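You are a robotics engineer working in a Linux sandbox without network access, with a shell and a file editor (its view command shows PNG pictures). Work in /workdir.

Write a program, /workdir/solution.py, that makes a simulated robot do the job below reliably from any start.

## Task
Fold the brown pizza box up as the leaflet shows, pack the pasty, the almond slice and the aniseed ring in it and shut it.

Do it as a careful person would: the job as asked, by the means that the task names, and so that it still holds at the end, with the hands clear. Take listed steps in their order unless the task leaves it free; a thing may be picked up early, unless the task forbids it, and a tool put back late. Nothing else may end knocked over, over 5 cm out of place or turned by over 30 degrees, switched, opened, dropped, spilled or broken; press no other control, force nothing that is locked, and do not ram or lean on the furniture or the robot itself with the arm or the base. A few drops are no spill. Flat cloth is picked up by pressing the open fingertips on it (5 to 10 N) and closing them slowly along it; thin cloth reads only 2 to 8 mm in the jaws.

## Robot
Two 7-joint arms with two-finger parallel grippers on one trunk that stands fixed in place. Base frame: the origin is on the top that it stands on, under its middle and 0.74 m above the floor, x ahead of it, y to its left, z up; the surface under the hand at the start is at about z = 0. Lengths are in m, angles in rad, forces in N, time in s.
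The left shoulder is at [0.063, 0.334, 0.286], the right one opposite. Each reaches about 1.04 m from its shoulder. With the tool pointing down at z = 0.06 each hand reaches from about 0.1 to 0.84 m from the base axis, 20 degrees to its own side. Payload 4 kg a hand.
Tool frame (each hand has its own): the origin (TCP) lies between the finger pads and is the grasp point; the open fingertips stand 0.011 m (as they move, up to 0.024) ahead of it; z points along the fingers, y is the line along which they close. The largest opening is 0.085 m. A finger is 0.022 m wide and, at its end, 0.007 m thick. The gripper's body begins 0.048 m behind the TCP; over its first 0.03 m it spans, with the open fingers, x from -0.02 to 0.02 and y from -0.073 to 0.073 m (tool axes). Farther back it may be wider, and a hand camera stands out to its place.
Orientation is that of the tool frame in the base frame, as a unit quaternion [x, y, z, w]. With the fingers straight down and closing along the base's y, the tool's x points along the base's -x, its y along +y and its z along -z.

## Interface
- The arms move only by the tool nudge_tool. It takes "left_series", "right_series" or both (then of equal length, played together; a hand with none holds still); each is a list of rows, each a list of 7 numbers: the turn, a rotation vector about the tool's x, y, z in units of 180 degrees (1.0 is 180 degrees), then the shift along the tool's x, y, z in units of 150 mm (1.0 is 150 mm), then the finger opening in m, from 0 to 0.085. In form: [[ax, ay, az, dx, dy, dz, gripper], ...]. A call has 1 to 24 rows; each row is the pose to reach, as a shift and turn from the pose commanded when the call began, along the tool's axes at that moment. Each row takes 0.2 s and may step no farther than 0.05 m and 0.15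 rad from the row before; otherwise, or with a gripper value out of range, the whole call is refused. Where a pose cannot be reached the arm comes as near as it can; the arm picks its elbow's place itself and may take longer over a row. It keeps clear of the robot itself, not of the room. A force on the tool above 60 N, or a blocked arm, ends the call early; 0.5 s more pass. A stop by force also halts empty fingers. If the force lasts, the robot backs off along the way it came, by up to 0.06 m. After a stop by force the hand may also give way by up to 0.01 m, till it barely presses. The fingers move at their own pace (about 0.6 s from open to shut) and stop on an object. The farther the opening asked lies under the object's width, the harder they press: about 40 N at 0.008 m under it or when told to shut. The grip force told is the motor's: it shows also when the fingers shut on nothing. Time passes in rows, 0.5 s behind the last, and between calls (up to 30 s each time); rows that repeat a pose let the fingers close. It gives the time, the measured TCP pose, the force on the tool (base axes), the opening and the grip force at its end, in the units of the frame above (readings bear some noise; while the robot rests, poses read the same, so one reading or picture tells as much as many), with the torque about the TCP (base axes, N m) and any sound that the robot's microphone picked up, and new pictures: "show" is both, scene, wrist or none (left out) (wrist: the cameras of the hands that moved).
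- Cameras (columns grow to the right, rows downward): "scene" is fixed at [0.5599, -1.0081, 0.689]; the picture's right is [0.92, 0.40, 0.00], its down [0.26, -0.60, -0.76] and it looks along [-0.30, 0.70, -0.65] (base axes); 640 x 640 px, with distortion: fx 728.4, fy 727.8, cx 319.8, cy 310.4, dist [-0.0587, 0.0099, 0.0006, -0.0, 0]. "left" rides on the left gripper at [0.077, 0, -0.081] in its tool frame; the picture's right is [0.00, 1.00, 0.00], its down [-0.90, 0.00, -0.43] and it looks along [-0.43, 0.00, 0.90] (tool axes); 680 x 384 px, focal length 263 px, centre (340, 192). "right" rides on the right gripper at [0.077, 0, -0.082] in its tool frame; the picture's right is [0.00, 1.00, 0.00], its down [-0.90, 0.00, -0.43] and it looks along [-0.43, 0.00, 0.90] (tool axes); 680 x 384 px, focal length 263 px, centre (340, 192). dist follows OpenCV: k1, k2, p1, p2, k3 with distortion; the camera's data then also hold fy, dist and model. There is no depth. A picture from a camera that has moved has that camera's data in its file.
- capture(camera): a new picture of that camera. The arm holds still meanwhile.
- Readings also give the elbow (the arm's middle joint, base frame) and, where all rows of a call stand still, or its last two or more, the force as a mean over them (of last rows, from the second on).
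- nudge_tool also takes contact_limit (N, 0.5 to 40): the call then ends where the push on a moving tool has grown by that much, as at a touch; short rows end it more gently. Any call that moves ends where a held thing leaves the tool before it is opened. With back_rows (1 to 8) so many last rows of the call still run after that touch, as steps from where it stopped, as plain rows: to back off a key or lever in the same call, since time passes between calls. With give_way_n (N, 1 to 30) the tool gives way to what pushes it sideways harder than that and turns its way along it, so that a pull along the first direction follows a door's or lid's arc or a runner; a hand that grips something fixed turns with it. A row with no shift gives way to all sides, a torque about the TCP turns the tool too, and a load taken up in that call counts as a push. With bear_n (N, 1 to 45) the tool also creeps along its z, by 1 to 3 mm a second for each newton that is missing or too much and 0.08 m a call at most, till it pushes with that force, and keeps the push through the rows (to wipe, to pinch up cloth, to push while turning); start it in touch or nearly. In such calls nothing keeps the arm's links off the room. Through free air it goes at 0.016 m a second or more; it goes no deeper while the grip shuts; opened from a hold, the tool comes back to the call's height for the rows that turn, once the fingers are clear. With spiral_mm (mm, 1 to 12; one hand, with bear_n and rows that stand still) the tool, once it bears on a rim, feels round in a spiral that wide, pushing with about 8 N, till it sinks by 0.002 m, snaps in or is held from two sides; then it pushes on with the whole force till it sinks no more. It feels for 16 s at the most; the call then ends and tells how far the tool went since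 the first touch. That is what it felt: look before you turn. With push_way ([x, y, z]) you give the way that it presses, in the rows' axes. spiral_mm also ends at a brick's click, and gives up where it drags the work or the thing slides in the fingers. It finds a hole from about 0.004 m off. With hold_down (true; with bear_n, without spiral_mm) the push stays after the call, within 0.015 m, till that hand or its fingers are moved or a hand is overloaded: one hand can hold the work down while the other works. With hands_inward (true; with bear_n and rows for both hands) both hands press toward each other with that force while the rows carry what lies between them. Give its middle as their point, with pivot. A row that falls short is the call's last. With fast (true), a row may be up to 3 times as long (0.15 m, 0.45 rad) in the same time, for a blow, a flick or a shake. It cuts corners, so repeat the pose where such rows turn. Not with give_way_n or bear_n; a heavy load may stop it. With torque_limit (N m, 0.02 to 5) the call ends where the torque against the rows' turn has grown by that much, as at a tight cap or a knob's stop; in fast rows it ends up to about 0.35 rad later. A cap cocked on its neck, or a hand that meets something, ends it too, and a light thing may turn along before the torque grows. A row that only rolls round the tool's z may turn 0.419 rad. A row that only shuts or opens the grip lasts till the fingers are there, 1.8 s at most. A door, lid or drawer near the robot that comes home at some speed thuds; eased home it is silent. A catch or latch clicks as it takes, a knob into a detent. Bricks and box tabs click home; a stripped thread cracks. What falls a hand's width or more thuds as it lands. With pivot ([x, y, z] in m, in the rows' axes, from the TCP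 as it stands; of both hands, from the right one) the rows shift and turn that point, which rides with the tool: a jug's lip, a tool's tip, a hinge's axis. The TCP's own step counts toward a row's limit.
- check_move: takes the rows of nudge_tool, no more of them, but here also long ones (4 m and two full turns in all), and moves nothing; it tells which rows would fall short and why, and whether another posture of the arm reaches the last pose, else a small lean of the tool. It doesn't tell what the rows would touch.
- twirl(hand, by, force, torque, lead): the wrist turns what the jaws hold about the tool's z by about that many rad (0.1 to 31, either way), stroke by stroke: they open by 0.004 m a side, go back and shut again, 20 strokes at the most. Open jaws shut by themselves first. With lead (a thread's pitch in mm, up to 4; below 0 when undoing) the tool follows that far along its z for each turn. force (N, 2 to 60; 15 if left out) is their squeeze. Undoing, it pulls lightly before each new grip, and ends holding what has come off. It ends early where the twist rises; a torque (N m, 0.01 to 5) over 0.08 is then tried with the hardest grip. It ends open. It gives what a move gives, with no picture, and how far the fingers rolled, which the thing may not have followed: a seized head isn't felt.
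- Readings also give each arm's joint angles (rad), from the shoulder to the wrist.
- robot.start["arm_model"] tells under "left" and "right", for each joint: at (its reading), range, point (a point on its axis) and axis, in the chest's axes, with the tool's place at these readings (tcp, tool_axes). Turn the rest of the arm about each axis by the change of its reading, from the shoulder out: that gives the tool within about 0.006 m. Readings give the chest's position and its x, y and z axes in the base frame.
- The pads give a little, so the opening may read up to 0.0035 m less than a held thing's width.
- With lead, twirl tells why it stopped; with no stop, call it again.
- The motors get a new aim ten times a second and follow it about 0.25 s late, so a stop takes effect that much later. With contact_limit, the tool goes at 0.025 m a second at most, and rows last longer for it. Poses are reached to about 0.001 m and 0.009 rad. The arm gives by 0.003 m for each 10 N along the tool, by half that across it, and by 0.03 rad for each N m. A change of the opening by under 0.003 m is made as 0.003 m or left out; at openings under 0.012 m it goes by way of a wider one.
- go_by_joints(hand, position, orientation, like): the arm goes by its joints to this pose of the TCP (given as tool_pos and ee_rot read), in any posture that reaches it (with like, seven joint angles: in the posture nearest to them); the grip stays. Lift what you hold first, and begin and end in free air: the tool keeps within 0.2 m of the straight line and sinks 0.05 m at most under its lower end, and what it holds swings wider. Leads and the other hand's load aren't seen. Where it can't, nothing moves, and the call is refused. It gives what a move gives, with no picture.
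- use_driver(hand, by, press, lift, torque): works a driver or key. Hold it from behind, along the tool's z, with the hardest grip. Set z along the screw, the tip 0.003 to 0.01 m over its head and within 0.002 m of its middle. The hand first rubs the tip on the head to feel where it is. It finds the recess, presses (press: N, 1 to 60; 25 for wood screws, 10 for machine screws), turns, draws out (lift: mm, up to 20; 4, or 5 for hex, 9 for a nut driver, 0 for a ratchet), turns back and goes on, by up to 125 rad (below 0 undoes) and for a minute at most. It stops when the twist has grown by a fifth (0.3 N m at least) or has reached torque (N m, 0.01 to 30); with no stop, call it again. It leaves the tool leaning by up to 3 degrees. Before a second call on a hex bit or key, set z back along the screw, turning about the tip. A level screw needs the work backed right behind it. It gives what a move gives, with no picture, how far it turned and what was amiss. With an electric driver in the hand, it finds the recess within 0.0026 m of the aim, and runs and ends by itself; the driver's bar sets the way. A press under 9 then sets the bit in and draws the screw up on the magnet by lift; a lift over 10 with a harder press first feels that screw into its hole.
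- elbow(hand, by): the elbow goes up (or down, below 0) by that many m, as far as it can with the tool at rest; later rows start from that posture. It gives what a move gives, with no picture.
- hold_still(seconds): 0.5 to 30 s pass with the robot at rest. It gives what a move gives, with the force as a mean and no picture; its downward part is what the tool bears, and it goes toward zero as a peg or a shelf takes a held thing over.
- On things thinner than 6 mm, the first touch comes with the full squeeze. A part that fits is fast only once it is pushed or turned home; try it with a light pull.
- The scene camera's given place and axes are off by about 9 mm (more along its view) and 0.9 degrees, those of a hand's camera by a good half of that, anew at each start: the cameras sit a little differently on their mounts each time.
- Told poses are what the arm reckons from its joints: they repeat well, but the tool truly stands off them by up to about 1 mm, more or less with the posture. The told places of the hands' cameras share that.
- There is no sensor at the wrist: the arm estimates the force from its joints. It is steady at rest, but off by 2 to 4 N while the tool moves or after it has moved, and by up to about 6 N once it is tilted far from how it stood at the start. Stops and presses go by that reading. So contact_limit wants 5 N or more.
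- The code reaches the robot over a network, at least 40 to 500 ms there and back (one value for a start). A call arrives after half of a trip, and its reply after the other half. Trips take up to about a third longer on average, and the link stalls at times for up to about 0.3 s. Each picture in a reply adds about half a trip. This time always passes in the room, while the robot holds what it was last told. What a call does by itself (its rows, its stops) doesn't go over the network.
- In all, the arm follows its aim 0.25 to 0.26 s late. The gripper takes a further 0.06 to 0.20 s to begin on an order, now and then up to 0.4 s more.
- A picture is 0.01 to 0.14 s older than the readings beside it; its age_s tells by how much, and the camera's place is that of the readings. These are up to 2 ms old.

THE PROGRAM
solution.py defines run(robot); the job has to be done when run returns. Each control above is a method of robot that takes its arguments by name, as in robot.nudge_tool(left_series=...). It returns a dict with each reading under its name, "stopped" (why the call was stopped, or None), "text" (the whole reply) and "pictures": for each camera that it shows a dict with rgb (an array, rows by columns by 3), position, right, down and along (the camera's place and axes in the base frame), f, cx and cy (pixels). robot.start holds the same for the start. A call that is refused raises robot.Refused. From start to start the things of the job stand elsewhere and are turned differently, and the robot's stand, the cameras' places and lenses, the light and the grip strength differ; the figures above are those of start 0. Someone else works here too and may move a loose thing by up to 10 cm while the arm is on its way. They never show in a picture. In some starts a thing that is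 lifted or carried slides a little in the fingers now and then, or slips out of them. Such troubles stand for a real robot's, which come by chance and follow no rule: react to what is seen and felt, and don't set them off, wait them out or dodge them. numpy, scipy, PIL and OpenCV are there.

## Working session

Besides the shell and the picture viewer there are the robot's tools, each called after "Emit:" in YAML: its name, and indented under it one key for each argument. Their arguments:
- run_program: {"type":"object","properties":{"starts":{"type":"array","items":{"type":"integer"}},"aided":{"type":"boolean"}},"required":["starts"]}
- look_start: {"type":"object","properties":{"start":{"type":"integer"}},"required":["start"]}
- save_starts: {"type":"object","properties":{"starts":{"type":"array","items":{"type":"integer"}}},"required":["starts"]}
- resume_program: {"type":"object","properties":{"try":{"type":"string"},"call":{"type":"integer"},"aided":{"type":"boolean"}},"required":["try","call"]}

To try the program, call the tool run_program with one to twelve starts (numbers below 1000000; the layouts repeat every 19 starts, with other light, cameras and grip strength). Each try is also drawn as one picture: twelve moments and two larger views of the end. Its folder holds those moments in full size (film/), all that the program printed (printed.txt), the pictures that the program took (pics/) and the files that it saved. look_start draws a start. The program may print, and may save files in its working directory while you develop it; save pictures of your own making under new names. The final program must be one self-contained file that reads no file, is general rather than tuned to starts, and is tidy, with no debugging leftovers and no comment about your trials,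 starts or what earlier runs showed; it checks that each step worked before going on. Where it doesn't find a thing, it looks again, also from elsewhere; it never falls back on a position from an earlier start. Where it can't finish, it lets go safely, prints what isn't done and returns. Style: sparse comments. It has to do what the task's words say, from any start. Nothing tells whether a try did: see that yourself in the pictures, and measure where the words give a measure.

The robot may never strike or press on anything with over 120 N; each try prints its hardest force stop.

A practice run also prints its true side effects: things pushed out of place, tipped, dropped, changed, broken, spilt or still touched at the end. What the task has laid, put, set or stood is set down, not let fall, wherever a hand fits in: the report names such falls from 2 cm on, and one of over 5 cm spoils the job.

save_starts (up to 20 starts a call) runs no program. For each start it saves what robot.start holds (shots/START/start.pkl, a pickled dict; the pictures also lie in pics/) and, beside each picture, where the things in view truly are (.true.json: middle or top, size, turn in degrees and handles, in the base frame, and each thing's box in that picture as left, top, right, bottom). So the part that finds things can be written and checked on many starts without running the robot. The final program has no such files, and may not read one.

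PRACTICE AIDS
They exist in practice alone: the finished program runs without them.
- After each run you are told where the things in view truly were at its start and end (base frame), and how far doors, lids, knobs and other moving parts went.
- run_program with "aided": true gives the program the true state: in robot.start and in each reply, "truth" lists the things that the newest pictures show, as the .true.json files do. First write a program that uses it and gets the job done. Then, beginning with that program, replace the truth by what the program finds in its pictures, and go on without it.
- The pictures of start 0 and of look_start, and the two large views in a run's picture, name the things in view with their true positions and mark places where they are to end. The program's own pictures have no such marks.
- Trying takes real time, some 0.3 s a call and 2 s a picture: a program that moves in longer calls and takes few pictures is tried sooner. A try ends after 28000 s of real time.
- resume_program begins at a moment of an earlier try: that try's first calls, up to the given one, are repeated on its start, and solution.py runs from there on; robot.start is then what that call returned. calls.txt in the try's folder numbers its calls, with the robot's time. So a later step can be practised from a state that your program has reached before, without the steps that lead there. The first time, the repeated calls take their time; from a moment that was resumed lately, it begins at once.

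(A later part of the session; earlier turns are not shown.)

```bash
cd /workdir; for f in e3 e8 e10 e12 e13 e14; do echo "#### $f"; cat dev/$f.py; done
```

```text
#### e3
RL=rot(X,-38)@down(90); G=0.06
def hold(b,F,at=(0,55,2.5)): return load(b,'left',b.pose(at,RL,G,off=(11,0)),F,at)
def side(b,s,v=-20):
    RR=rot(Y,5*s)@down(-90); g=0.06; off=(0,30*s*np.sign(RR[0,1]))
    P=lambda u,z,F=(0,0): load(b,'right',b.pose((s*u,v,z),RR,g,off),(s*F[0],0,F[1]),(s*u,v,z))
    c=lambda a:np.cos(rad(a)); sn=lambda a:np.sin(rad(a))
    b.path({'right':[P(135,70),P(131,8)],'left':[hold(b,(7*s,0,-35))]*2})
    b.path({'right':[P(130,0,(0,-2)),P(124,0,(0,-2)),P(123,0,(-7,-2)),P(123,0,(-14,-1))]}); b.say('pre',HANDS)
    A=lambda a,N,T: P(86.5+36.5*c(a),0.3+36.5*sn(a),(-N*c(a)-T*sn(a),-N*sn(a)+T*c(a)))
    b.path({'right':[A(a,14,min(6,a*0.4)) for a in (4,10,18,28,40,50)]}); b.say('50',HANDS)
    b.path({'right':[P(122,22),P(132,10),P(130,0.5)]}); b.say('off')
    E=lambda a: P(86.5+37*c(a)+1.4*sn(a),max(0.5,37*sn(a)-9),(-np.interp(a,[0,40,90],[7,7,7]),0))
    b.path({'right':[E(a) for a in (12,22,32,44,56,70,85)]}); b.say('85','right')
    D=lambda a: P(86.5+27*c(a)+1.4*sn(a),1.4+27*sn(a)-1.4*c(a),(-9*sn(a),9*c(a)))
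    for top in ((110,125,135) if s>0 else (130,)):
        b.path({'right':[D(a) for a in np.linspace(95,top,4)]}); b.say(top,'right')
        b.path({'right':[D(100),P(112,30)]}); b.say('off')
    b.path({'right':[P(112,70)]})
def run(robot):
    b=Bot(robot)
    b.path({'left':[(b.p['left']+[-0.1,-0.05,0.1],b.R['left'],G),b.pose((0,55,170),RL,G),b.pose((0,55,12),RL,G,off=(11,0))],'right':[b.pose((100,-120,230),down(-120),0.06),b.pose((100,-60,150),down(-90),0.06),b.pose((100,-30,100),down(-90),0.06)]})
    b.path({'left':[hold(b,(0,0,-35))]},step=0.006); b.say('hold','left'); look(b)
    side(b,1); side(b,-1,-40); look(b)
#### e8
c=lambda a:np.cos(rad(a)); sn=lambda a:np.sin(rad(a)); e2=lambda a:np.array([c(a),sn(a)])
def over(b,s,v,top):
    RR=rot(Y,5*s)@down(-90); g=0.06; off=(0,30*s*np.sign(RR[0,1]))
    P=lambda u,z,F=(0,0): load(b,'right',b.pose((s*u,v,z),RR,g,off),(s*F[0],0,F[1]),(s*u,v,z))
    D=lambda a,F=8: P(86.5+27*c(a)+1.4*sn(a),1.4+27*sn(a)-1.4*c(a),(-F*sn(a),F*c(a)))
    b.path({'right':[P(118,70),P(118,70),P(115,28)]+[D(a) for a in (90,105,120,135)]+[D(top,16)]}); b.wait(7); b.say(top,'right')
    b.path({'right':[D(110),P(105,30),P(105,70)]}); b.say('off')
FING=np.array([(x,y*w,-z) for x in(-11,11) for y in(-1,1) for z,w in((0,7),(10,12),(16,12),(22,12),(28,12),(34,12))])
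def ear(b,h,s,e,Rb,top):
    H=np.array([86.5*s,88.2*e,0]); pts=FING@Rb.T; z0=10-pts[:,2].min(); pts=pts[pts[:,2]+z0<36]
    def E(a,dz=0,r=30,du=0):
        er=np.array([-s*sn(a),e*c(a),0]); et=np.array([-s*c(a),-e*sn(a),0])
        return b.pose(H+r*er-et*(1.4+(pts@et).max())+Z*(z0+dz)+X*s*du,Rb)
    b.path({h:[E(0,45,du=14)]*2+[E(0,du=14)]+[E(a) for a in np.linspace(0,top,8)]},step=0.03); b.wait(5); b.say(f'ear{top}',h)
    b.path({h:[E(a) for a in (110,80)]+[E(70,50)]},step=0.025); b.say('off')
def press(b,h,at,Rb,g,F,off=(11,0)):
    P=lambda dz,k: load(b,h,b.pose((at[0],at[1],2.5+dz),Rb,g,off),np.array(F)*k,(*at,2.5))
    b.path({h:[P(60,0),P(6,0)]}); b.path({h:[P(0,0),P(0,0.3),P(0,0.65),P(0,1)]}); b.say('hold',h)
    return [P(0,0.65),P(0,0.3),P(0,0),P(3,0),P(60,0)]
def knee(b):
    RR=rot(X,5)@down(0); g=0.06; off=(0,-30*np.sign(RR[1,1]))
    P=lambda w,z,F=(0,0): load(b,'right',b.pose((0,-w,z),RR,g,off),(0,-F[0],F[1]),(0,-w,z))
    pt=lambda a,k,r: np.array([91.5,1.4])+38.2*e2(a)+6.8*e2(a+max(k/2,k-11))+r*e2(a+k)
    A=lambda a,k,F: P(*(pt(a,k,36)-[0,1.2]),-F*e2(a))
    b.path({'right':[P(183,70),P(180,8),P(179,0,(0,-2)),P(174,0,(0,-2)),P(172.5,0,(-7,-2)),P(172.5,0,(-14,-1))]}); b.say('pre',HANDS)
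    b.path({'right':[A(1,3,14),A(4,9,14),A(8,18,14),A(10,26,12),A(10,34,10),A(10,44,8),A(10,54,7),A(10,62,6)]}); b.say('k62','right')
    b.path({'right':[P(168,30),P(184,18),P(190,18)]}); b.say('off')
def run(robot):
    b=Bot(robot); look(b); b.setbox()
    over(b,-1,-40,141); over(b,1,-20,141)
    ear(b,'right',1,-1,down(-90),138); ear(b,'right',-1,-1,down(-90),138)
    b.path({'left':[hold(b,(0,0,-20)),hold(b,(0,0,-10)),hold(b,(0,0,0)),b.pose((0,55,50),RL,G),b.pose((0,120,90),RL,0)]})
    up=press(b,'right',(0,-40),rot(X,15)@down(-90),0.05,(0,0,-15)); look(b); b.setbox()
    ear(b,'left',1,1,rot(X,-20)@down(90),138); ear(b,'left',-1,1,rot(Y,15)@rot(X,-20)@down(90),138)
    b.path({'right':up}); b.path({'right':[b.pose((0,-170,80),down(0),0.06)],'left':[b.pose((0,75,80),RL,G)]})
    press(b,'left',(0,40),RL,G,(0,-3,-35)); look(b); b.setbox()
    knee(b)
#### e10
def pt(a,k,r):
    wt=min(max(k/2,k-11),np.interp(k,[150,180],[97,90]))
    return np.array([91.5,1.4])+38.2*e2(a)+6.8*e2(a+wt)+r*e2(a+k)+1.4*e2(a+k-90)
def rel(b,h='right'):
    a,w,i=[b.now[n]['now'] for n in ('front wall','wall top','inner wall')]
    p=np.array([91.5,1.4])+38.2*e2(a)+6.8*e2(a+w)+36.5*e2(a+w+i)+1.4*e2(a+w+i-90)
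    R=Rot.from_quat(b.last[h+'_ee_rot']).as_matrix(); g=b.last[h+'_finger_gap']; d=R.T@(b.W(0,-p[0],p[1])-b.last[h+'_tool_pos']-R[:,2]*tiplen(g))*1e3
    print(f"a={a:.0f} wt={w:.0f} iw={i:.0f} edge up {-d[2]:.1f} out {abs(d[1])-g*500:.1f} F{b.B.T@b.last[h+'_ft_force']} g{g*1e3:.1f}",*[f"{SH[n]}={b.now[n]['now']:.0f}" for n in ('right front ear','left front ear','right side','left side') if n in b.now],*[l for l in b.last['text'].split('\n') if not l.startswith(('t:','left_','right_','chest','left joints','right joints'))])
def run(robot):
    b=Bot(robot); look(b); b.setbox()
    def Q(wz,back,g,F=(0,0),t=12):
        RR=rot(X,t)@down(0); at=(0,-wz[0],wz[1])
        return load(b,'right',b.pose(at,RR,g/1e3,(0,np.sign(RR[1,1])*(g/2+back))),(0,-F[0],F[1]),at)
    b.path({'right':[Q((185,20),7,0)]*4+[Q((180,7),7,0)]})
    E=lambda a,k,F,T=0: Q(pt(a,k,36.5)+[1,-7],7,0,-F*e2(a)+T*e2(a+90))
    for w in [E(9,1,0),E(9,2,5),E(18,10,8,0.7),E(26,19,10,1),E(27,24,13),E(27,28,12),E(27,32,11),E(27,37,9.5),E(27,42,8),E(28,48,7),E(28,55,7)]:
        b.path({'right':[w]}); rel(b)
    look(b,'right')
#### e12
def over(b,s,v,top):
    RR=rot(Y,0)@down(-90); g=0.06; off=(0,30*s*np.sign(RR[0,1]))
    P=lambda u,z,F=(0,0): load(b,'right',b.pose((s*u,v,z),RR,g,off),(s*F[0],0,F[1]),(s*u,v,z))
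    D=lambda a,F=8: P(86.5+29*c(a)+1.4*sn(a),1.4+29*sn(a)-1.4*c(a),(-F*sn(a),F*c(a)))
    b.path({'right':[P(118,70),P(118,70),P(115,28)]+[D(a) for a in (90,105,120,135)]+[D(142,12),D(148,16),D(top,18)]}); b.say(top,'right'); b.wait(7); b.say(top,'right')
    b.path({'right':[D(140,5),D(110,2),P(105,30),P(105,70)]}); b.say('off')
def ear(b,h,s,e,Rb,top,DU=28):
    H=np.array([86.5*s,88.2*e,0]); pts=FING@Rb.T; z0=10-pts[:,2].min(); pts=pts[pts[:,2]+z0<36]
    def E(a,dz=0,r=30,du=0):
        er=np.array([-s*sn(a),e*c(a),0]); et=np.array([-s*c(a),-e*sn(a),0])
        return b.pose(H+r*er-et*(1.4+(pts@et).max())+Z*(z0+dz)+X*s*du,Rb)
    b.path({h:[E(0,45,du=DU)]*2+[E(0,du=DU)]+[E(a) for a in np.linspace(0,top,8)]},step=0.03); b.wait(4); b.say(f'ear{top}',h)
    b.path({h:[E(a) for a in (110,80)]+[E(70,50)]},step=0.025)
def front(b):
    def P(wz,F=(0,0),t=5,g=45):
        RR=rot(X,t)@down(0); at=(0,-wz[0],wz[1])
        return load(b,'right',b.pose(at,RR,g/1e3,(0,-np.sign(RR[1,1])*g/2)),(0,-F[0],F[1]),at)
    def Q(wz,back,g,F=(0,0),t=15):
        RR=rot(X,t)@down(0); at=(0,-wz[0],wz[1])
        return load(b,'right',b.pose(at,RR,g/1e3,(0,np.sign(RR[1,1])*(g/2+back))),(0,-F[0],F[1]),at)
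    def go(*w): b.path({'right':list(w)}); rel(b)
    A=lambda a,k,F,T: P(pt(a,k,36)+[0,0.2],-F*e2(a)+T*e2(a+90))
    go(P((183,70)),P((180,8)),P((179,0),(0,-2)),P((174,0),(0,-2)),P((172.5,0),(-5,-2)),P((172.5,0),(-9,-1)))
    go(A(2,3,9,0.3),A(6,9,9,1),*[A(a,19,9,1.5) for a in (11,19,28,38,48,58,66)])
    go(A(52,10,5,0.7),A(36,2,0,0),P((170,48)),P((230,50)))
    go(*[Q((185,45),7,0)]*3,Q((180,26),7,0))
    go(*[Q(pt(a,k,36.5)+[2,-15],7,0,2.5*e2(a+90)) for a,k in ((32,2),(44,5),(56,8),(68,10),(80,10),(90,12))])
    D=lambda k,g=0: Q(pt(92,k,np.interp(k,[20,70],[22,29])),7,g,6*e2(182+k))
    go(D(22),D(34),D(46))
    go(D(58),D(70))
    go(*[D(70,g) for g in (4,8,12,16,20,24,28,32,36)]); look(b,'right')
    def K(k,w=93):
        p=pt(90,k,np.interp(k,[90,150],[23,24])); t=np.interp(k,[110,180],[15,0])
        return Q(p,0,(w-p[0])/c(t),(0,-8*sn(k)),t)
    go(K(80,100),K(90,97),K(100,94),K(110))
    go(K(125),K(140)); look(b,'right')
    go(K(150),K(160))
    go(K(170),K(180)); look(b,'right')
    go(*[b.pose((0,-88.1,15),down(0),0.003)]*2); look(b,'right')
    go(*[b.pose((0,-88.1,15),down(0),0.03)]*3)
    go(b.pose((0,-88,90),down(0),0.06)); look(b,'right','scene')
def run(robot):
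    b=Bot(robot); look(b); b.setbox()
    over(b,-1,-40,155); over(b,1,-20,155)
    ear(b,'right',1,-1,down(-90),138); ear(b,'right',-1,-1,down(-90),138)
    b.path({'right':[b.pose((0,-170,80),down(0),0.06)]}); look(b); b.setbox()
    front(b)
#### e13
def run(robot):
    b=Bot(robot); look(b); b.setbox()
    def go(*w): b.path({'right':list(w)}); rel(b); print('   grip',b.last['right_finger_force'])
    O=lambda z,g,gc=None,t=0: b.pose((0,-93+g/2,z),rot(X,t)@down(0),g/1e3)[:2]+((g if gc is None else gc)/1e3,)
    go(O(14,24),O(10,26),O(5,27))
    go(O(5,22),O(5,20,16))
    go(O(5,17,0),O(5,17,0)); b.wait(3); rel(b)
    for z in (7,9,11): go(O(z,b.last['right_finger_gap']*1e3-2,0))
    go(O(5,b.last['right_finger_gap']*1e3,0)); look(b,'right')
    go(*[O(6,12,30)]*3)
    go(b.pose((0,-88,90),down(0),0.06)); look(b,'right','scene')
#### e14
def run(robot):
    b=Bot(robot); look(b); b.setbox()
    def go(*w): b.path({'right':list(w)}); rel(b)
    T=lambda z,F: load(b,'right',b.pose((0,-86,z),down(0),0),(0,0,-F),(0,-86,z))
    go(*[T(60,0)]*4,T(45,0))
    for F in (5,10,15,20,25,32,40): go(T(41,F))
    go(T(41,10),T(41,0),T(60,0)); look(b,'right','scene')
```

```bash
cd /workdir; for f in e15 e16 e19 e20 e21 e24 e22 maps sheet; do echo "#### $f"; cat dev/$f.py; done; cat dev/armdata.py
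```

```text
#### e15
def crease(b,h,H,d,L,cam,top,N=16,hold=6):
    H=np.array([*H,0.]); d=np.array([*d,0.]); g=0.05
    def P(r,z,F=(0,0),t=5):
        RR=rot(np.cross(Z,d),t)@down(cam); at=H+d*r+Z*z
        return load(b,h,b.pose(at,RR,g,(0,25*np.sign(RR[:,1]@d))),d*F[0]+Z*F[1],at)
    def go(tag,*w): b.path({h:list(w)}); b.say(tag,h)
    T=200/L
    go('pre',P(L+12,70),P(L+12,70),P(L+8,8),P(L+7,0,(0,-2)),P(L+1,0,(0,-2)),P(L,0,(-N/2,-2)),P(L,0,(-N,-1)))
    go('lift',*[P(*(L*e2(a)+[0,0.3]),-N*e2(a)+min(T,a*0.5)*e2(a+90)) for a in (4,10,18,28,40,50)])
    b.wait(1.5)
    go('85',P(L,20),P(L+9,10),P(L+7,0.5),*[P(L*c(a)+1.4*sn(a),max(0.5,L*sn(a)-7),(-8,0)) for a in (20,32,44,56,70,85)])
    D=lambda a,F=9: P(*((L-8)*e2(a)+1.4*e2(a-90)+[0,1.4]),F*e2(a+90),0)
    go('top',*[D(a) for a in np.linspace(95,top,4)]); b.wait(hold)
    go("off",D(min(110,top-10),3),P(20,25),P(20,70))
def run(robot):
    b=Bot(robot); look(b); b.setbox()
    b.path({'left':[(b.p['left']+Z*0.05,b.R['left'],G),b.pose((0,120,90),RL,0)]})
    b.path({'right':[b.pose((0,-60,80),down(-90),0.05)]})
    up=press(b,'right',(0,-30),rot(X,15)@down(-90),0.05,(0,0,-15)); look(b); b.setbox()
    ear(b,'left',1,1,rot(X,-20)@down(90),150,40); ear(b,'left',-1,1,rot(Y,15)@rot(X,-20)@down(90),150,40)
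    b.path({'right':up}); b.path({'left':[b.pose((0,150,100),rot(X,-20)@down(90),0.05),b.pose((60,280,100),down(90),0.05)]})
    RH=rot(X,38)@down(-90)
    b.path({'right':[b.pose((0,60,90),RH,0.06),b.pose((0,190,70),RH,0.06)]})
    up=press(b,'right',(0,195),RH,0.06,(0,0,-42)); look(b); b.setbox()
    crease(b,'left',(82,270),(1,0),28.5,90,142); look(b); b.setbox()
    crease(b,'left',(-82,270),(-1,0),28.5,90,142); look(b); b.setbox()
    crease(b,'left',(0,302.7),(0,1),29,0,142)
    b.path({'right':up+[b.pose((0,60,90),RH,0.06)]})
    up=press(b,'right',(0,-45),RH,0.06,(0,0,-20)); look(b,'scene','left')
#### e16
def lidpt(a,k,r,n=0): return np.array([0,*(np.array([91.5,1.4])+38.2*e2(a)+r*e2(a+k)+n*e2(a+k+90))])
def shut(b):
    RC=rot(X,-25)@down(90)
    C=lambda a,k,F=0: load(b,'left',b.pose(lidpt(a,k,155,-1.4),RC,0,(-11,0)),(0,0,-F),lidpt(a,k,155))
    E=lambda a,dv=0,dz=0: b.pose(lidpt(a,0,173,-1.4)+RC[:,2]*18+Y*dv+Z*dz,RC,0,(-11,0))
    def go(tag,*w): b.path({'left':list(w)}); b.say(tag,'left')
    go('eng',E(50,30,40),E(50,30,40),E(50,20),E(50),E(58),E(65),C(75,0),C(85,5),C(92,12),C(92,25),C(92,38),C(92,50))
    b.path({'right':[b.pose((0,-140,80),rot(X,38)@down(-90),0.06)]})
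    go('65',C(92,58),C(92,65))
    C2=lambda a,k,F=0: load(b,'left',b.pose(lidpt(a,k,133,-1.4),RC,0,(11,0)),(0,0,-F),lidpt(a,k,133))
    go('76',C2(92,70),C2(92,76)); look(b,'scene','left')
    go('82',C2(92,82))
    go('90',C2(90,90,2)); look(b,'scene')
    go('10N',C2(90,90,10)); b.wait(8); b.say('held','left')
    go('up',C2(90,90),C2(90,85),C2(90,80)); look(b,'scene')
    go('off',b.pose((0,-40,130),RC,0)); look(b,'scene','left')
def run(robot):
    b=Bot(robot); look(b); b.setbox(); RH=rot(X,38)@down(-90)
    b.path({'right':[(b.p['right']+Z*0.02,b.R['right'],0.06)]}); b.sync('right'); look(b); b.setbox()
    up=press(b,'right',(0,195),RH,0.06,(0,0,-42)); look(b); b.setbox()
    crease(b,'left',(0,302.7),(0,1),29,180,170)
    b.path({'right':up+[b.pose((0,60,90),RH,0.06)]})
    up=press(b,'right',(0,-45),RH,0.06,(0,0,-20)); look(b,'scene'); b.setbox()
    RR=rot(X,-5)@down(180); off=(0,25*np.sign(RR[1,1]))
    P=lambda at,F=(0,0): load(b,'left',b.pose(at,RR,0.05,off),(0,*F),at)
    def go(tag,*w): b.path({'left':list(w)}); b.say(tag,'left')
    go('pre',P((0,318,70)),P((0,314,8)),P((0,312,0),(0,-2)),P((0,305,0),(0,-2)),P((0,304,0),(-5,-1)))
    A=lambda a: P(lidpt(a,0,174,min(5,a/8-1.4)),-5*e2(a)+e2(a+90))
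    go('45',*[A(a) for a in (1,3,8,15,25,35,45)])
    go('95',*[A(a) for a in (55,65,75,85,92,100)]); b.wait(5)
    go('off',A(85),A(70),P(lidpt(55,0,175,5)),P(lidpt(50,0,200))); look(b,'scene')
    b.path({'right':up+[b.pose((0,-110,70),RH,0.06),b.pose((0,-110,8),RH,0.06,(11,0)),b.pose((0,-94,22),RH,0.06,(-11,0))]}); look(b,'scene')
    shut(b)
#### e19
RH=rot(X,38)@down(-90); RC=rot(X,-35)@down(90)
def raise_lid(b,end,a0,hold):
    def go(tag,*w): b.path({'left':list(w)}); b.say(tag,'left')
    C=lambda a,k: b.pose(lidpt(a,k,150,-1.4),RC,0,(-11,0))
    E=lambda a,k: b.pose(lidpt(a,k,end,-1.4)+RC[:,2]*23,RC,0,(-11,0))
    L=lambda v,z: b.pose((0,end+v,z),RC,0,(11,0))
    go('eng0',L(177,90),L(177,90),L(162,2),L(132,2),E(3,9),E(8,14))
    go('eng',E(20,16),E(40,18),C(55,20),C(70,25),C(82,30),C(90,33))
    if hold: b.wait(hold)
    go('back',C(75,28),C(55,20),C(35,14)); look(b)
def run(robot):
    b=Bot(robot); look(b); b.setbox()
    def go(tag,*w): b.path({'left':list(w)}); b.say(tag,'left')
    b.path({'left':[b.pose((0,150,100),rot(X,-20)@down(90),0.05),b.pose((0,320,100),down(180),0.05)]})
    up=press(b,'right',(0,-45),RH,0.06,(0,0,-20)); look(b); b.setbox()
    RR=rot(X,-5)@down(180); off=(0,25*np.sign(RR[1,1]))
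    P=lambda at,F=(0,0): load(b,'left',b.pose(at,RR,0.05,off),(0,*F),at)
    go('pre',P((0,346,70)),P((0,342,8)),P((0,340,0),(0,-2)),P((0,333,0),(0,-2)),P((0,332,0),(-7,-1)))
    A=lambda a,k,N=7: P(lidpt(a,k,202,0)-Z*1.4,-N*e2(a+k)+e2(a+k+90))
    go('lift',*[A(a,k) for a,k in ((1,1),(3,3),(6,6),(10,12),(12,20),(13,28))]); look(b)
    go('off',A(10,20),A(5,12),A(1,7),A(1,7,0),P((0,340,30)),P((0,340,90))); look(b,'scene')
    raise_lid(b,202,8,0)
    I=lambda a,k,r,n=1.4,F=0: load(b,'left',b.pose(lidpt(a,k,r,n),RC,0,(11,0)),(0,0,-F),lidpt(a,k,r,n))
    go('over',I(30,10,225),I(45,12,225,20),I(45,12,170,20))
    go('down',*[I(a,a/4,160) for a in (40,30,20,10,4)],I(0,0,160,F=3)); b.wait(4)
    go('up',*[I(a,a/4,160) for a in (4,10,20,30)]); look(b)
    b.path({'right':up+[b.pose((0,60,110),RH,0.06),b.pose((0,190,90),RH,0.06)]}); look(b); b.setbox()
    up=press(b,'right',(0,195),RH,0.06,(0,0,-42)); look(b,'scene','left')
    print(b.now['lid'],b.now['right lid wing'],b.now['lid flap'])
#### e20
def pack(b,name,u,v,cam):
    t=b.T[name]; w=t['size'][1]; p=np.array(t['centre']); R=down(t['yaw']+180)
    def go(tag,*w): b.path({'right':list(w)}); print(tag,name,f"g{b.last['right_finger_gap']*1e3:.1f} f{b.last['right_finger_force']}",b.last['right_ft_force'],b.last['text'].split('\n')[-1][:60] if b.last['stopped'] else '')
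    at=lambda z,g: (np.array([p[0],p[1],z+tiplen(w)]),R,g)
    go('over',at(0.12,0.075),at(0.015,0.075))
    for d in (-1.4,-2.1,-3,-4):
        g=w+d*1e-3; go(d,at(0.015,g+0.005),at(0.015,g))
        if b.last['right_finger_force']>2.5: break
    go('lift',at(0.1,g))
    P=lambda z,gg: b.pose((u,v,z),down(cam),w)[:2]+(gg,)
    go('in',P(100,g),P(7,g)); go('open',P(7,g+0.012),P(100,g+0.012))
def run(robot):
    b=Bot(robot); look(b); b.setbox()
    def go(tag,*w): b.path({'left':list(w)}); b.say(tag,'left')
    go('go',b.pose((60,290,110),down(90),0.05))
    crease(b,'left',(82,270),(1,0),28.5,90,100,hold=0.5); look(b); b.setbox()
    crease(b,'left',(-82,270),(-1,0),28.5,90,100,hold=0.5); look(b); b.setbox()
    crease(b,'left',(0,302.7),(0,1),29,180,164)
    b.path({'right':[(b.p['right']+Z*0.016-b.V*0.009,b.R['right'],0.06),(b.p['right']+Z*0.06-b.V*0.009,b.R['right'],0.06)]}); look(b); b.setbox()
    b.path({'right':[b.pose((0,60,90),RH,0.06)]})
    b.sync('right')
    up=press(b,'right',(0,-45),RH,0.06,(0,0,-20)); look(b); b.setbox()
    C=lambda a,k,r=150: b.pose(lidpt(a,k,r,-1.4),RC,0,(-11,0))
    E=lambda a,k: b.pose(lidpt(a,k,173,-1.4)+RC[:,2]*23,RC,0,(-11,0))
    L=lambda v,z: b.pose((0,v,z),RC,0,(11,0))
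    go('eng0',L(350,90),L(350,90),L(335,1),L(305,1),E(3,9),E(8,14))
    go('eng',E(20,16),E(40,18),C(45,28,135),C(45,28,100)); look(b)
    go('eng',C(60,28,103),C(75,30,106),C(90,35,110)); b.wait(6); look(b)
    go('back',C(75,28,110),C(55,20,110),C(45,18,140),C(35,14)); look(b)
    go('away',b.pose((0,300,200),RC,0))
    b.path({'right':up+[b.pose((0,-100,130),down(-90),0.075)]}); look(b); b.setbox()
    pack(b,'pasty',38,-15,-90); pack(b,'almond slice',-38,-35,-90); pack(b,'aniseed ring',-33,35,-90); look(b,'scene','right')
#### e21
def raise_lid(b,end,hold,top):
    def go(tag,*w): b.path({'left':list(w)}); b.say(tag,'left')
    T=lambda v,z: b.pose((0,v,z),RC,0,(-11,0))
    C=lambda a,k,r,F=0: load(b,'left',b.pose(lidpt(a,k,r,-1.4),rot(X,-45)@down(90),0,(-11,0)),(0,*F*e2(a+100)),lidpt(a,k,r))
    E=lambda a,k: b.pose(lidpt(a,k,end,-1.4)+RC[:,2]*23,RC,0,(-11,0))
    L=lambda v,z: b.pose((0,end+v,z),RC,0,(11,0))
    go('eng0',L(177,90),L(177,90),L(162,2),L(132,2),E(3,9),E(8,14),E(12,24),E(12,46)); look(b)
    go('down',C(10,56,end-25),C(8,68,end-25),C(5,71,end-112),C(8,60,25)); look(b,'scene','right')
    go('up1',C(20,56,22,3),C(35,50,20,5),C(50,45,20,5)); look(b,'scene','right')
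    go('up2',C(65,43,20,5),C(78,42,20,5),C(top,40,20,5)); look(b,'scene','right')
    if hold: b.wait(hold)
    go('back',C(70,35,20),C(50,30,20),C(30,25,20),C(10,30,50),T(260,140)); look(b,'scene','right')
def carry(b):
    a0,k0=b.T['back wall']['now'],b.T['lid']['now']
    RR={'left':rot(X,-35)@rot(Y,10)@down(180),'right':rot(X,25)@rot(Y,-10)@down(0)}; S={'left':1,'right':-1}
    def G(h,a,k,w,F=0,du=0,dv=0,dz=0):
        at=lidpt(a,k,135,24*sn(w))+X*S[h]*(83.4+27*c(w)+du)+Y*dv+Z*dz
        return load(b,h,b.pose(at+RR[h][:,2]*8,RR[h],0,(11,0)),(-S[h]*F,0,0),at)
    def go(tag,*w): b.path({h:[G(h,*x) for x in w] for h in HANDS}); b.say(tag,HANDS)
    go('pre',(a0,k0,45,0,15,0,70),(a0,k0,45,0,15)); look(b,'scene')
    go('tuck',(a0,k0,50),(a0,k0,70,3),(a0,k0,85,6),(a0,k0,96,8)); look(b,'scene')
    go('c1',*[(a0+(75-a0)*t,k0+(45-k0)*t,96,8) for t in (.33,.66,1)]); look(b,'scene')
    go('c2',(83,50,96,8),(90,55,96,8)); look(b,'scene')
    go('c3',(90,65,96,8,0,-2)); go('c4',(90,75,96,8,0,-3)); look(b,'scene')
    go('rel',(90,75,90,4,0,-3),(90,75,80,0,0,-3),(90,75,80,0,15,-3,40)); b.wait(3); look(b,'scene')
    C2=lambda a,k,F=0: load(b,'left',b.pose(lidpt(a,k,128,-1.4),RC,0,(11,0)),(0,0,-F),lidpt(a,k,128))
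    b.path({'right':[b.pose((-100,-120,150),RR['right'],0)]})
    b.path({'left':[C2(90,60),C2(90,75),C2(90,82)]}); b.say('82','left'); look(b)
    b.path({'left':[C2(90,90,2),C2(90,90,10)]}); b.say('90','left'); b.wait(6); look(b)
    b.path({'left':[C2(90,90),C2(90,80),b.pose((0,0,130),RC,0)]}); look(b); b.wait(20); look(b,'scene','left','right')
def run(robot):
    b=Bot(robot); look(b); b.setbox()
    def go(tag,*w): b.path({'left':list(w)}); b.say(tag,'left')
    b.path({'left':[b.pose((0,150,100),rot(X,-20)@down(90),0.05),b.pose((0,320,100),down(180),0.05)]})
    up=press(b,'right',(0,-50),RH,0.06,(0,0,-25)); look(b); b.setbox()
    RR=rot(X,-5)@down(180); off=(0,25*np.sign(RR[1,1]))
    P=lambda at,F=(0,0): load(b,'left',b.pose(at,RR,0.05,off),(0,*F),at)
    go('pre',P((0,346,70)),P((0,342,8)),P((0,340,0),(0,-2)),P((0,333,0),(0,-2)),P((0,332,0),(-7,-1)))
    A=lambda a,k,N=7: P(lidpt(a,k,202,0)-Z*1.4,-N*e2(a+k)+e2(a+k+90))
    go('lift',*[A(a,k) for a,k in ((1,1),(3,3),(6,6),(10,12),(12,20),(13,28))])
    go('off',A(10,20),A(5,12),A(1,7),A(1,7,0),P((0,340,30)),P((0,340,90)))
    raise_lid(b,202,0,90)
    I=lambda a,k,r,n=1.4,F=0: load(b,'left',b.pose(lidpt(a,k,r,n),RC,0,(11,0)),(0,0,-F),lidpt(a,k,r,n))
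    a0,k0=b.T['back wall']['now'],b.T['lid']['now']
    go('over',I(30,10,230),I(a0,k0,230,0),I(a0,k0,230,25),I(a0,k0,180,25))
    go('down',*[I(a0*t,k0*t,180) for t in (1,.8,.6,.4,.2,.1)]); b.wait(2)
    go('up',*[I(a,a/4,180) for a in (10,20,30)]); look(b)
    b.path({'right':up+[b.pose((0,60,110),RH,0.06),b.pose((0,190,90),RH,0.06)]}); look(b); b.setbox()
    up=press(b,'right',(0,195),RH,0.06,(0,0,-42)); look(b,'scene','left'); b.setbox()
    go('go',b.pose((60,290,110),down(90),0.05))
    crease(b,'left',(82,270),(1,0),28.5,90,100,hold=0.5); look(b); b.setbox()
    crease(b,'left',(-82,270),(-1,0),28.5,90,100,hold=0.5); look(b); b.setbox()
    crease(b,'left',(0,302.7),(0,1),29,180,160)
    b.path({'right':up+[b.pose((0,60,90),RH,0.06)]}); look(b); b.setbox()
    up=press(b,'right',(0,-50),RH,0.06,(0,0,-25)); look(b); b.setbox()
    raise_lid(b,173,6,88)
    go('away',b.pose((60,300,200),RC,0))
    b.path({'right':up+[b.pose((0,-100,130),down(-90),0.075)]}); look(b); b.setbox()
    pack(b,'pasty',38,-15,-90); pack(b,'almond slice',-38,-40,-90); pack(b,'aniseed ring',-33,28,-90); look(b,'scene','right'); b.setbox()
    b.path({'right':[b.pose((-120,0,170),rot(X,25)@down(0),0)]})
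    carry(b)
#### e24
def carry(b):
    a0,k0=b.T['back wall']['now'],b.T['lid']['now']
    S={'left':1,'right':-1}
    def G(h,a,k,w,F=0,du=0,dv=0,dz=0):
        t=np.interp(a+k,[95,122],[0,30])
        R=rot(X,{'left':-60,'right':28}[h]+t)@rot(Y,16*S[h])@down(90+90*S[h])
        at=lidpt(a,k,141,19*sn(w))+X*S[h]*(83.4+19*c(w)+du)+Y*dv+Z*dz
        return load(b,h,b.pose(at,R,0,(11,0)),(-S[h]*F,0,0),at)
    def go(tag,*w): b.path({h:[G(h,*x) for x in w] for h in HANDS}); look(b,'scene'); b.say(tag,HANDS)
    go('pre',(a0,k0,55,0,25,0,70),(a0,k0,55,0,25))
    go('tuck',(a0,k0,55),(a0,k0,70,3),(a0,k0,85,6),(a0,k0,93,7))
    go('c0',*[(a0+(58-a0)*t,k0+(37-k0)*t,93,7) for t in (.33,.66,1)])
    go('c1',(67,42,93,7),(76,46,93,7))
    go('c2',(83,50,93,7),(90,55,93,7))
    go('c3',(90,65,93,7,0,-2),(90,75,93,7,0,-3))
    go('rel',(90,75,90,4,0,-3),(90,75,85,0,3,-3),(90,75,85,0,20,-3,40)); b.wait(3); look(b,'scene'); b.setbox()
    C2=lambda a,k,F=0: load(b,'left',b.pose(lidpt(a,k,128,-1.4),RC,0,(11,0)),(0,0,-F),lidpt(a,k,128))
    b.path({'right':[b.pose((-100,-120,150),rot(X,25)@down(0),0)]})
    b.path({'left':[b.pose((110,0,170),RC,0),C2(90,50),C2(90,75),C2(90,82)]}); b.say('82','left'); look(b)
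    b.path({'left':[C2(90,90,2),C2(90,90,10)]}); b.say('90','left'); b.wait(6); look(b)
    b.path({'left':[C2(90,90),C2(90,80),b.pose((0,0,130),RC,0)]}); look(b); b.wait(20); look(b,'scene','left','right')
def run(robot):
    b=Bot(robot); look(b); b.setbox(); carry(b)
#### e22
def run(robot):
    b=Bot(robot)
    R=down(-90); g=0.085
    b.path({'right':[(b.p['right']+Z*0.05,b.R['right'],g),b.pose((0,0,120),R,g)]})
    for F,t in ((4,0),(15,0),(6,20)):
        R=rot(X,t)@down(-90); b.setbox()
        up=press(b,'right',(0,0),R,g,(0,0,-F),off=(11*(t>0),0))
        p0,R0=b.p['right'],b.R['right']
        b.go('right',p0+b.V*0.03,R0,step=0.005); look(b); b.say('v30','right')
        b.go('right',p0,R0,step=0.005); look(b); b.say('back','right')
        b.path({'right':up})
#### maps
import json,numpy as np,cv2,pickle,sys
sys.path.insert(0,'dev')
OUT=[(86.5,-91.5),(89,-136),(112,-136),(123,-118),(123,113),(112,132),(86,132),(82,136),(111,168),(111,284),(82,296),(77,303),(65,332)]
OUT=[(83,-174),(86.5,-130)]+OUT; OUT=np.array(OUT+[(-u,v) for u,v in OUT[::-1]])*1e-3
def T(s):
    d={}
    for c in('scene','left','right'):
        j=json.load(open(f'/workdir/shots/{s}/pics/000_{c}.true.json')); j=j if isinstance(j,list) else j['things']
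        for t in j: d[t['name']]=t
    return d
def R2(a): a=np.radians(a); return np.array([[np.cos(a),-np.sin(a)],[np.sin(a),np.cos(a)]])
def rect(t): return np.array([(-1,-1),(1,-1),(1,1),(-1,1)])*np.array(t['size'][:2])/2@R2(t['yaw']).T+t['centre'][:2]
if __name__=='__main__':
    import vis
    tiles=[]; S=360
    for s in range(19):
        d=T(s); st=pickle.load(open(f'shots/{s}/start.pkl','rb')); pic=st['pictures']['scene']
        xs=-0.15+np.arange(360)/S; ys=0.3-np.arange(400)/S; Xg,Yg=np.meshgrid(xs,ys)
        uv=vis.proj(pic,np.stack([Xg,Yg,0*Xg],-1).reshape(-1,3)); uv=np.array(uv[0] if isinstance(uv,tuple) else uv).reshape(400,360,-1).astype(np.float32)
        im=cv2.remap(pic['rgb'][...,::-1].copy(),uv[...,0],uv[...,1],cv2.INTER_LINEAR); im=(im*0.6+60).astype(np.uint8)
        px=lambda P:np.int32(np.c_[(np.atleast_2d(P)[:,0]+0.15)*S,(0.3-np.atleast_2d(P)[:,1])*S])
        B=d['brown pizza box']; cv2.polylines(im,[px(OUT@R2(B['yaw']).T+B['centre'][:2])],1,(0,0,255),1)
        for n,c in(('baking board',(0,120,0)),('brown pizza box leaflet',(255,0,255))):
            if n in d: cv2.polylines(im,[px(rect(d[n]))],1,c,1)
        for p in((0.06,-0.33),(0,0)): cv2.circle(im,tuple(map(int,px(p)[0])),int(0.048*S),(0,0,0),2)
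        cv2.putText(im,str(s),(5,25),0,0.8,(0,255,255),2); tiles.append(im)
    tiles.append(im*0); cv2.imwrite('pics/a.png',np.vstack([np.hstack(tiles[i:i+5]) for i in range(0,20,5)]))
#### sheet
import sys,glob,cv2,numpy as np
d=sorted(glob.glob(f'/workdir/runs/{sys.argv[1]}*'))[-1]
fs=[f for f in sorted(glob.glob(d+'/pics/*.png')) if '000_' not in f]
print([f.split('/')[-1][:-4] for f in fs])
sel=sys.argv[2:]
if sel and sel[0].startswith('-'): fs=fs[int(sel[0]):]
elif sel: fs=[f for f in fs if any(k in f.split('/')[-1] for k in sel)]
out=[]
for f in fs:
    i=cv2.imread(f)
    if 'scene' in f: i=cv2.resize(i[260:486,100:500],(680,384),interpolation=cv2.INTER_CUBIC)
    i=cv2.convertScaleAbs(i,alpha=min(2,125/i.mean())); cv2.putText(i,f.split('/')[-1][:-4],(5,20),0,0.6,(0,0,255),2); out.append(i)
n=2 if len(out)<=4 else 3
while len(out)%n: out.append(out[0]*0)
cv2.imwrite('/workdir/pics/a.png',np.vstack([np.hstack(out[i:i+n]) for i in range(0,len(out),n)]))
ARM={'left': {'at': [0.64054, 0.79098, -0.06475, 0.65816, 0.04677, 1.69245, 2.46214], 'range': [[-3.05433, 3.05433], [-2.19911, 2.19911], [-3.05433, 3.05433], [0.03491, 2.53073], [-3.05433, 3.05433], [-2.04204, 2.04204], [-3.05433, 3.05433]], 'point': [[0.06, 0.33, -0.1283], [0.0632, 0.3343, 0.0], [0.187, 0.25, 0.148], [0.3029, 0.1557, 0.2962], [0.4596, 0.0206, 0.3219], [0.5412, -0.0457, 0.3349], [0.5412, -0.0459, 0.1674]], 'axis': [[0.0, 0.0, -1.0], [0.5977, 0.8017, 0.0], [0.5701, -0.425, 0.7031], [0.6329, 0.7728, -0.046], [0.7714, -0.6245, 0.1222], [0.6292, 0.7773, 0.0003], [0.0008, -0.0003, -1.0]], 'slides': [False, False, False, False, False, False, False], 'tcp': [0.5414, -0.0459, 0.0254], 'tool_axes': [[-1.0, 0.0011, -0.0008], [0.0011, 1.0, -0.0003], [0.0008, -0.0003, -1.0]]}, 'right': {'at': [-0.43808, 0.4489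, 0.31538, 1.53292, -0.14661, 1.18264, -2.36178], 'range': [[-3.05433, 3.05433], [-2.19911, 2.19911], [-3.05433, 3.05433], [0.03491, 2.53073], [-3.05433, 3.05433], [-2.04204, 2.04204], [-3.05433, 3.05433]], 'point': [[0.06, -0.33, -0.1283], [0.0577, -0.3349, 0.0], [0.1377, -0.3794, 0.1896], [0.2246, -0.4134, 0.3782], [0.366, -0.5443, 0.2985], [0.4359, -0.6131, 0.2585], [0.4361, -0.6129, 0.091]], 'axis': [[0.0, 0.0, 1.0], [0.4242, 0.9056, 0.0], [-0.393, 0.1841, -0.9009], [0.6563, 0.7424, -0.1346], [-0.6584, 0.6507, 0.3782], [0.7031, 0.7111, 0.0005], [-0.0006, -0.0002, 1.0]], 'slides': [False, False, False, False, False, False, False], 'tcp': [0.4362, -0.6129, -0.051], 'tool_axes': [[-1.0, -0.0001, -0.0006], [-0.0001, 1.0, 0.0002], [0.0006, 0.0002, -1.0]]}}
```

```bash
cd /workdir; python3 dev/maps.py
```

```text
(no output)
```

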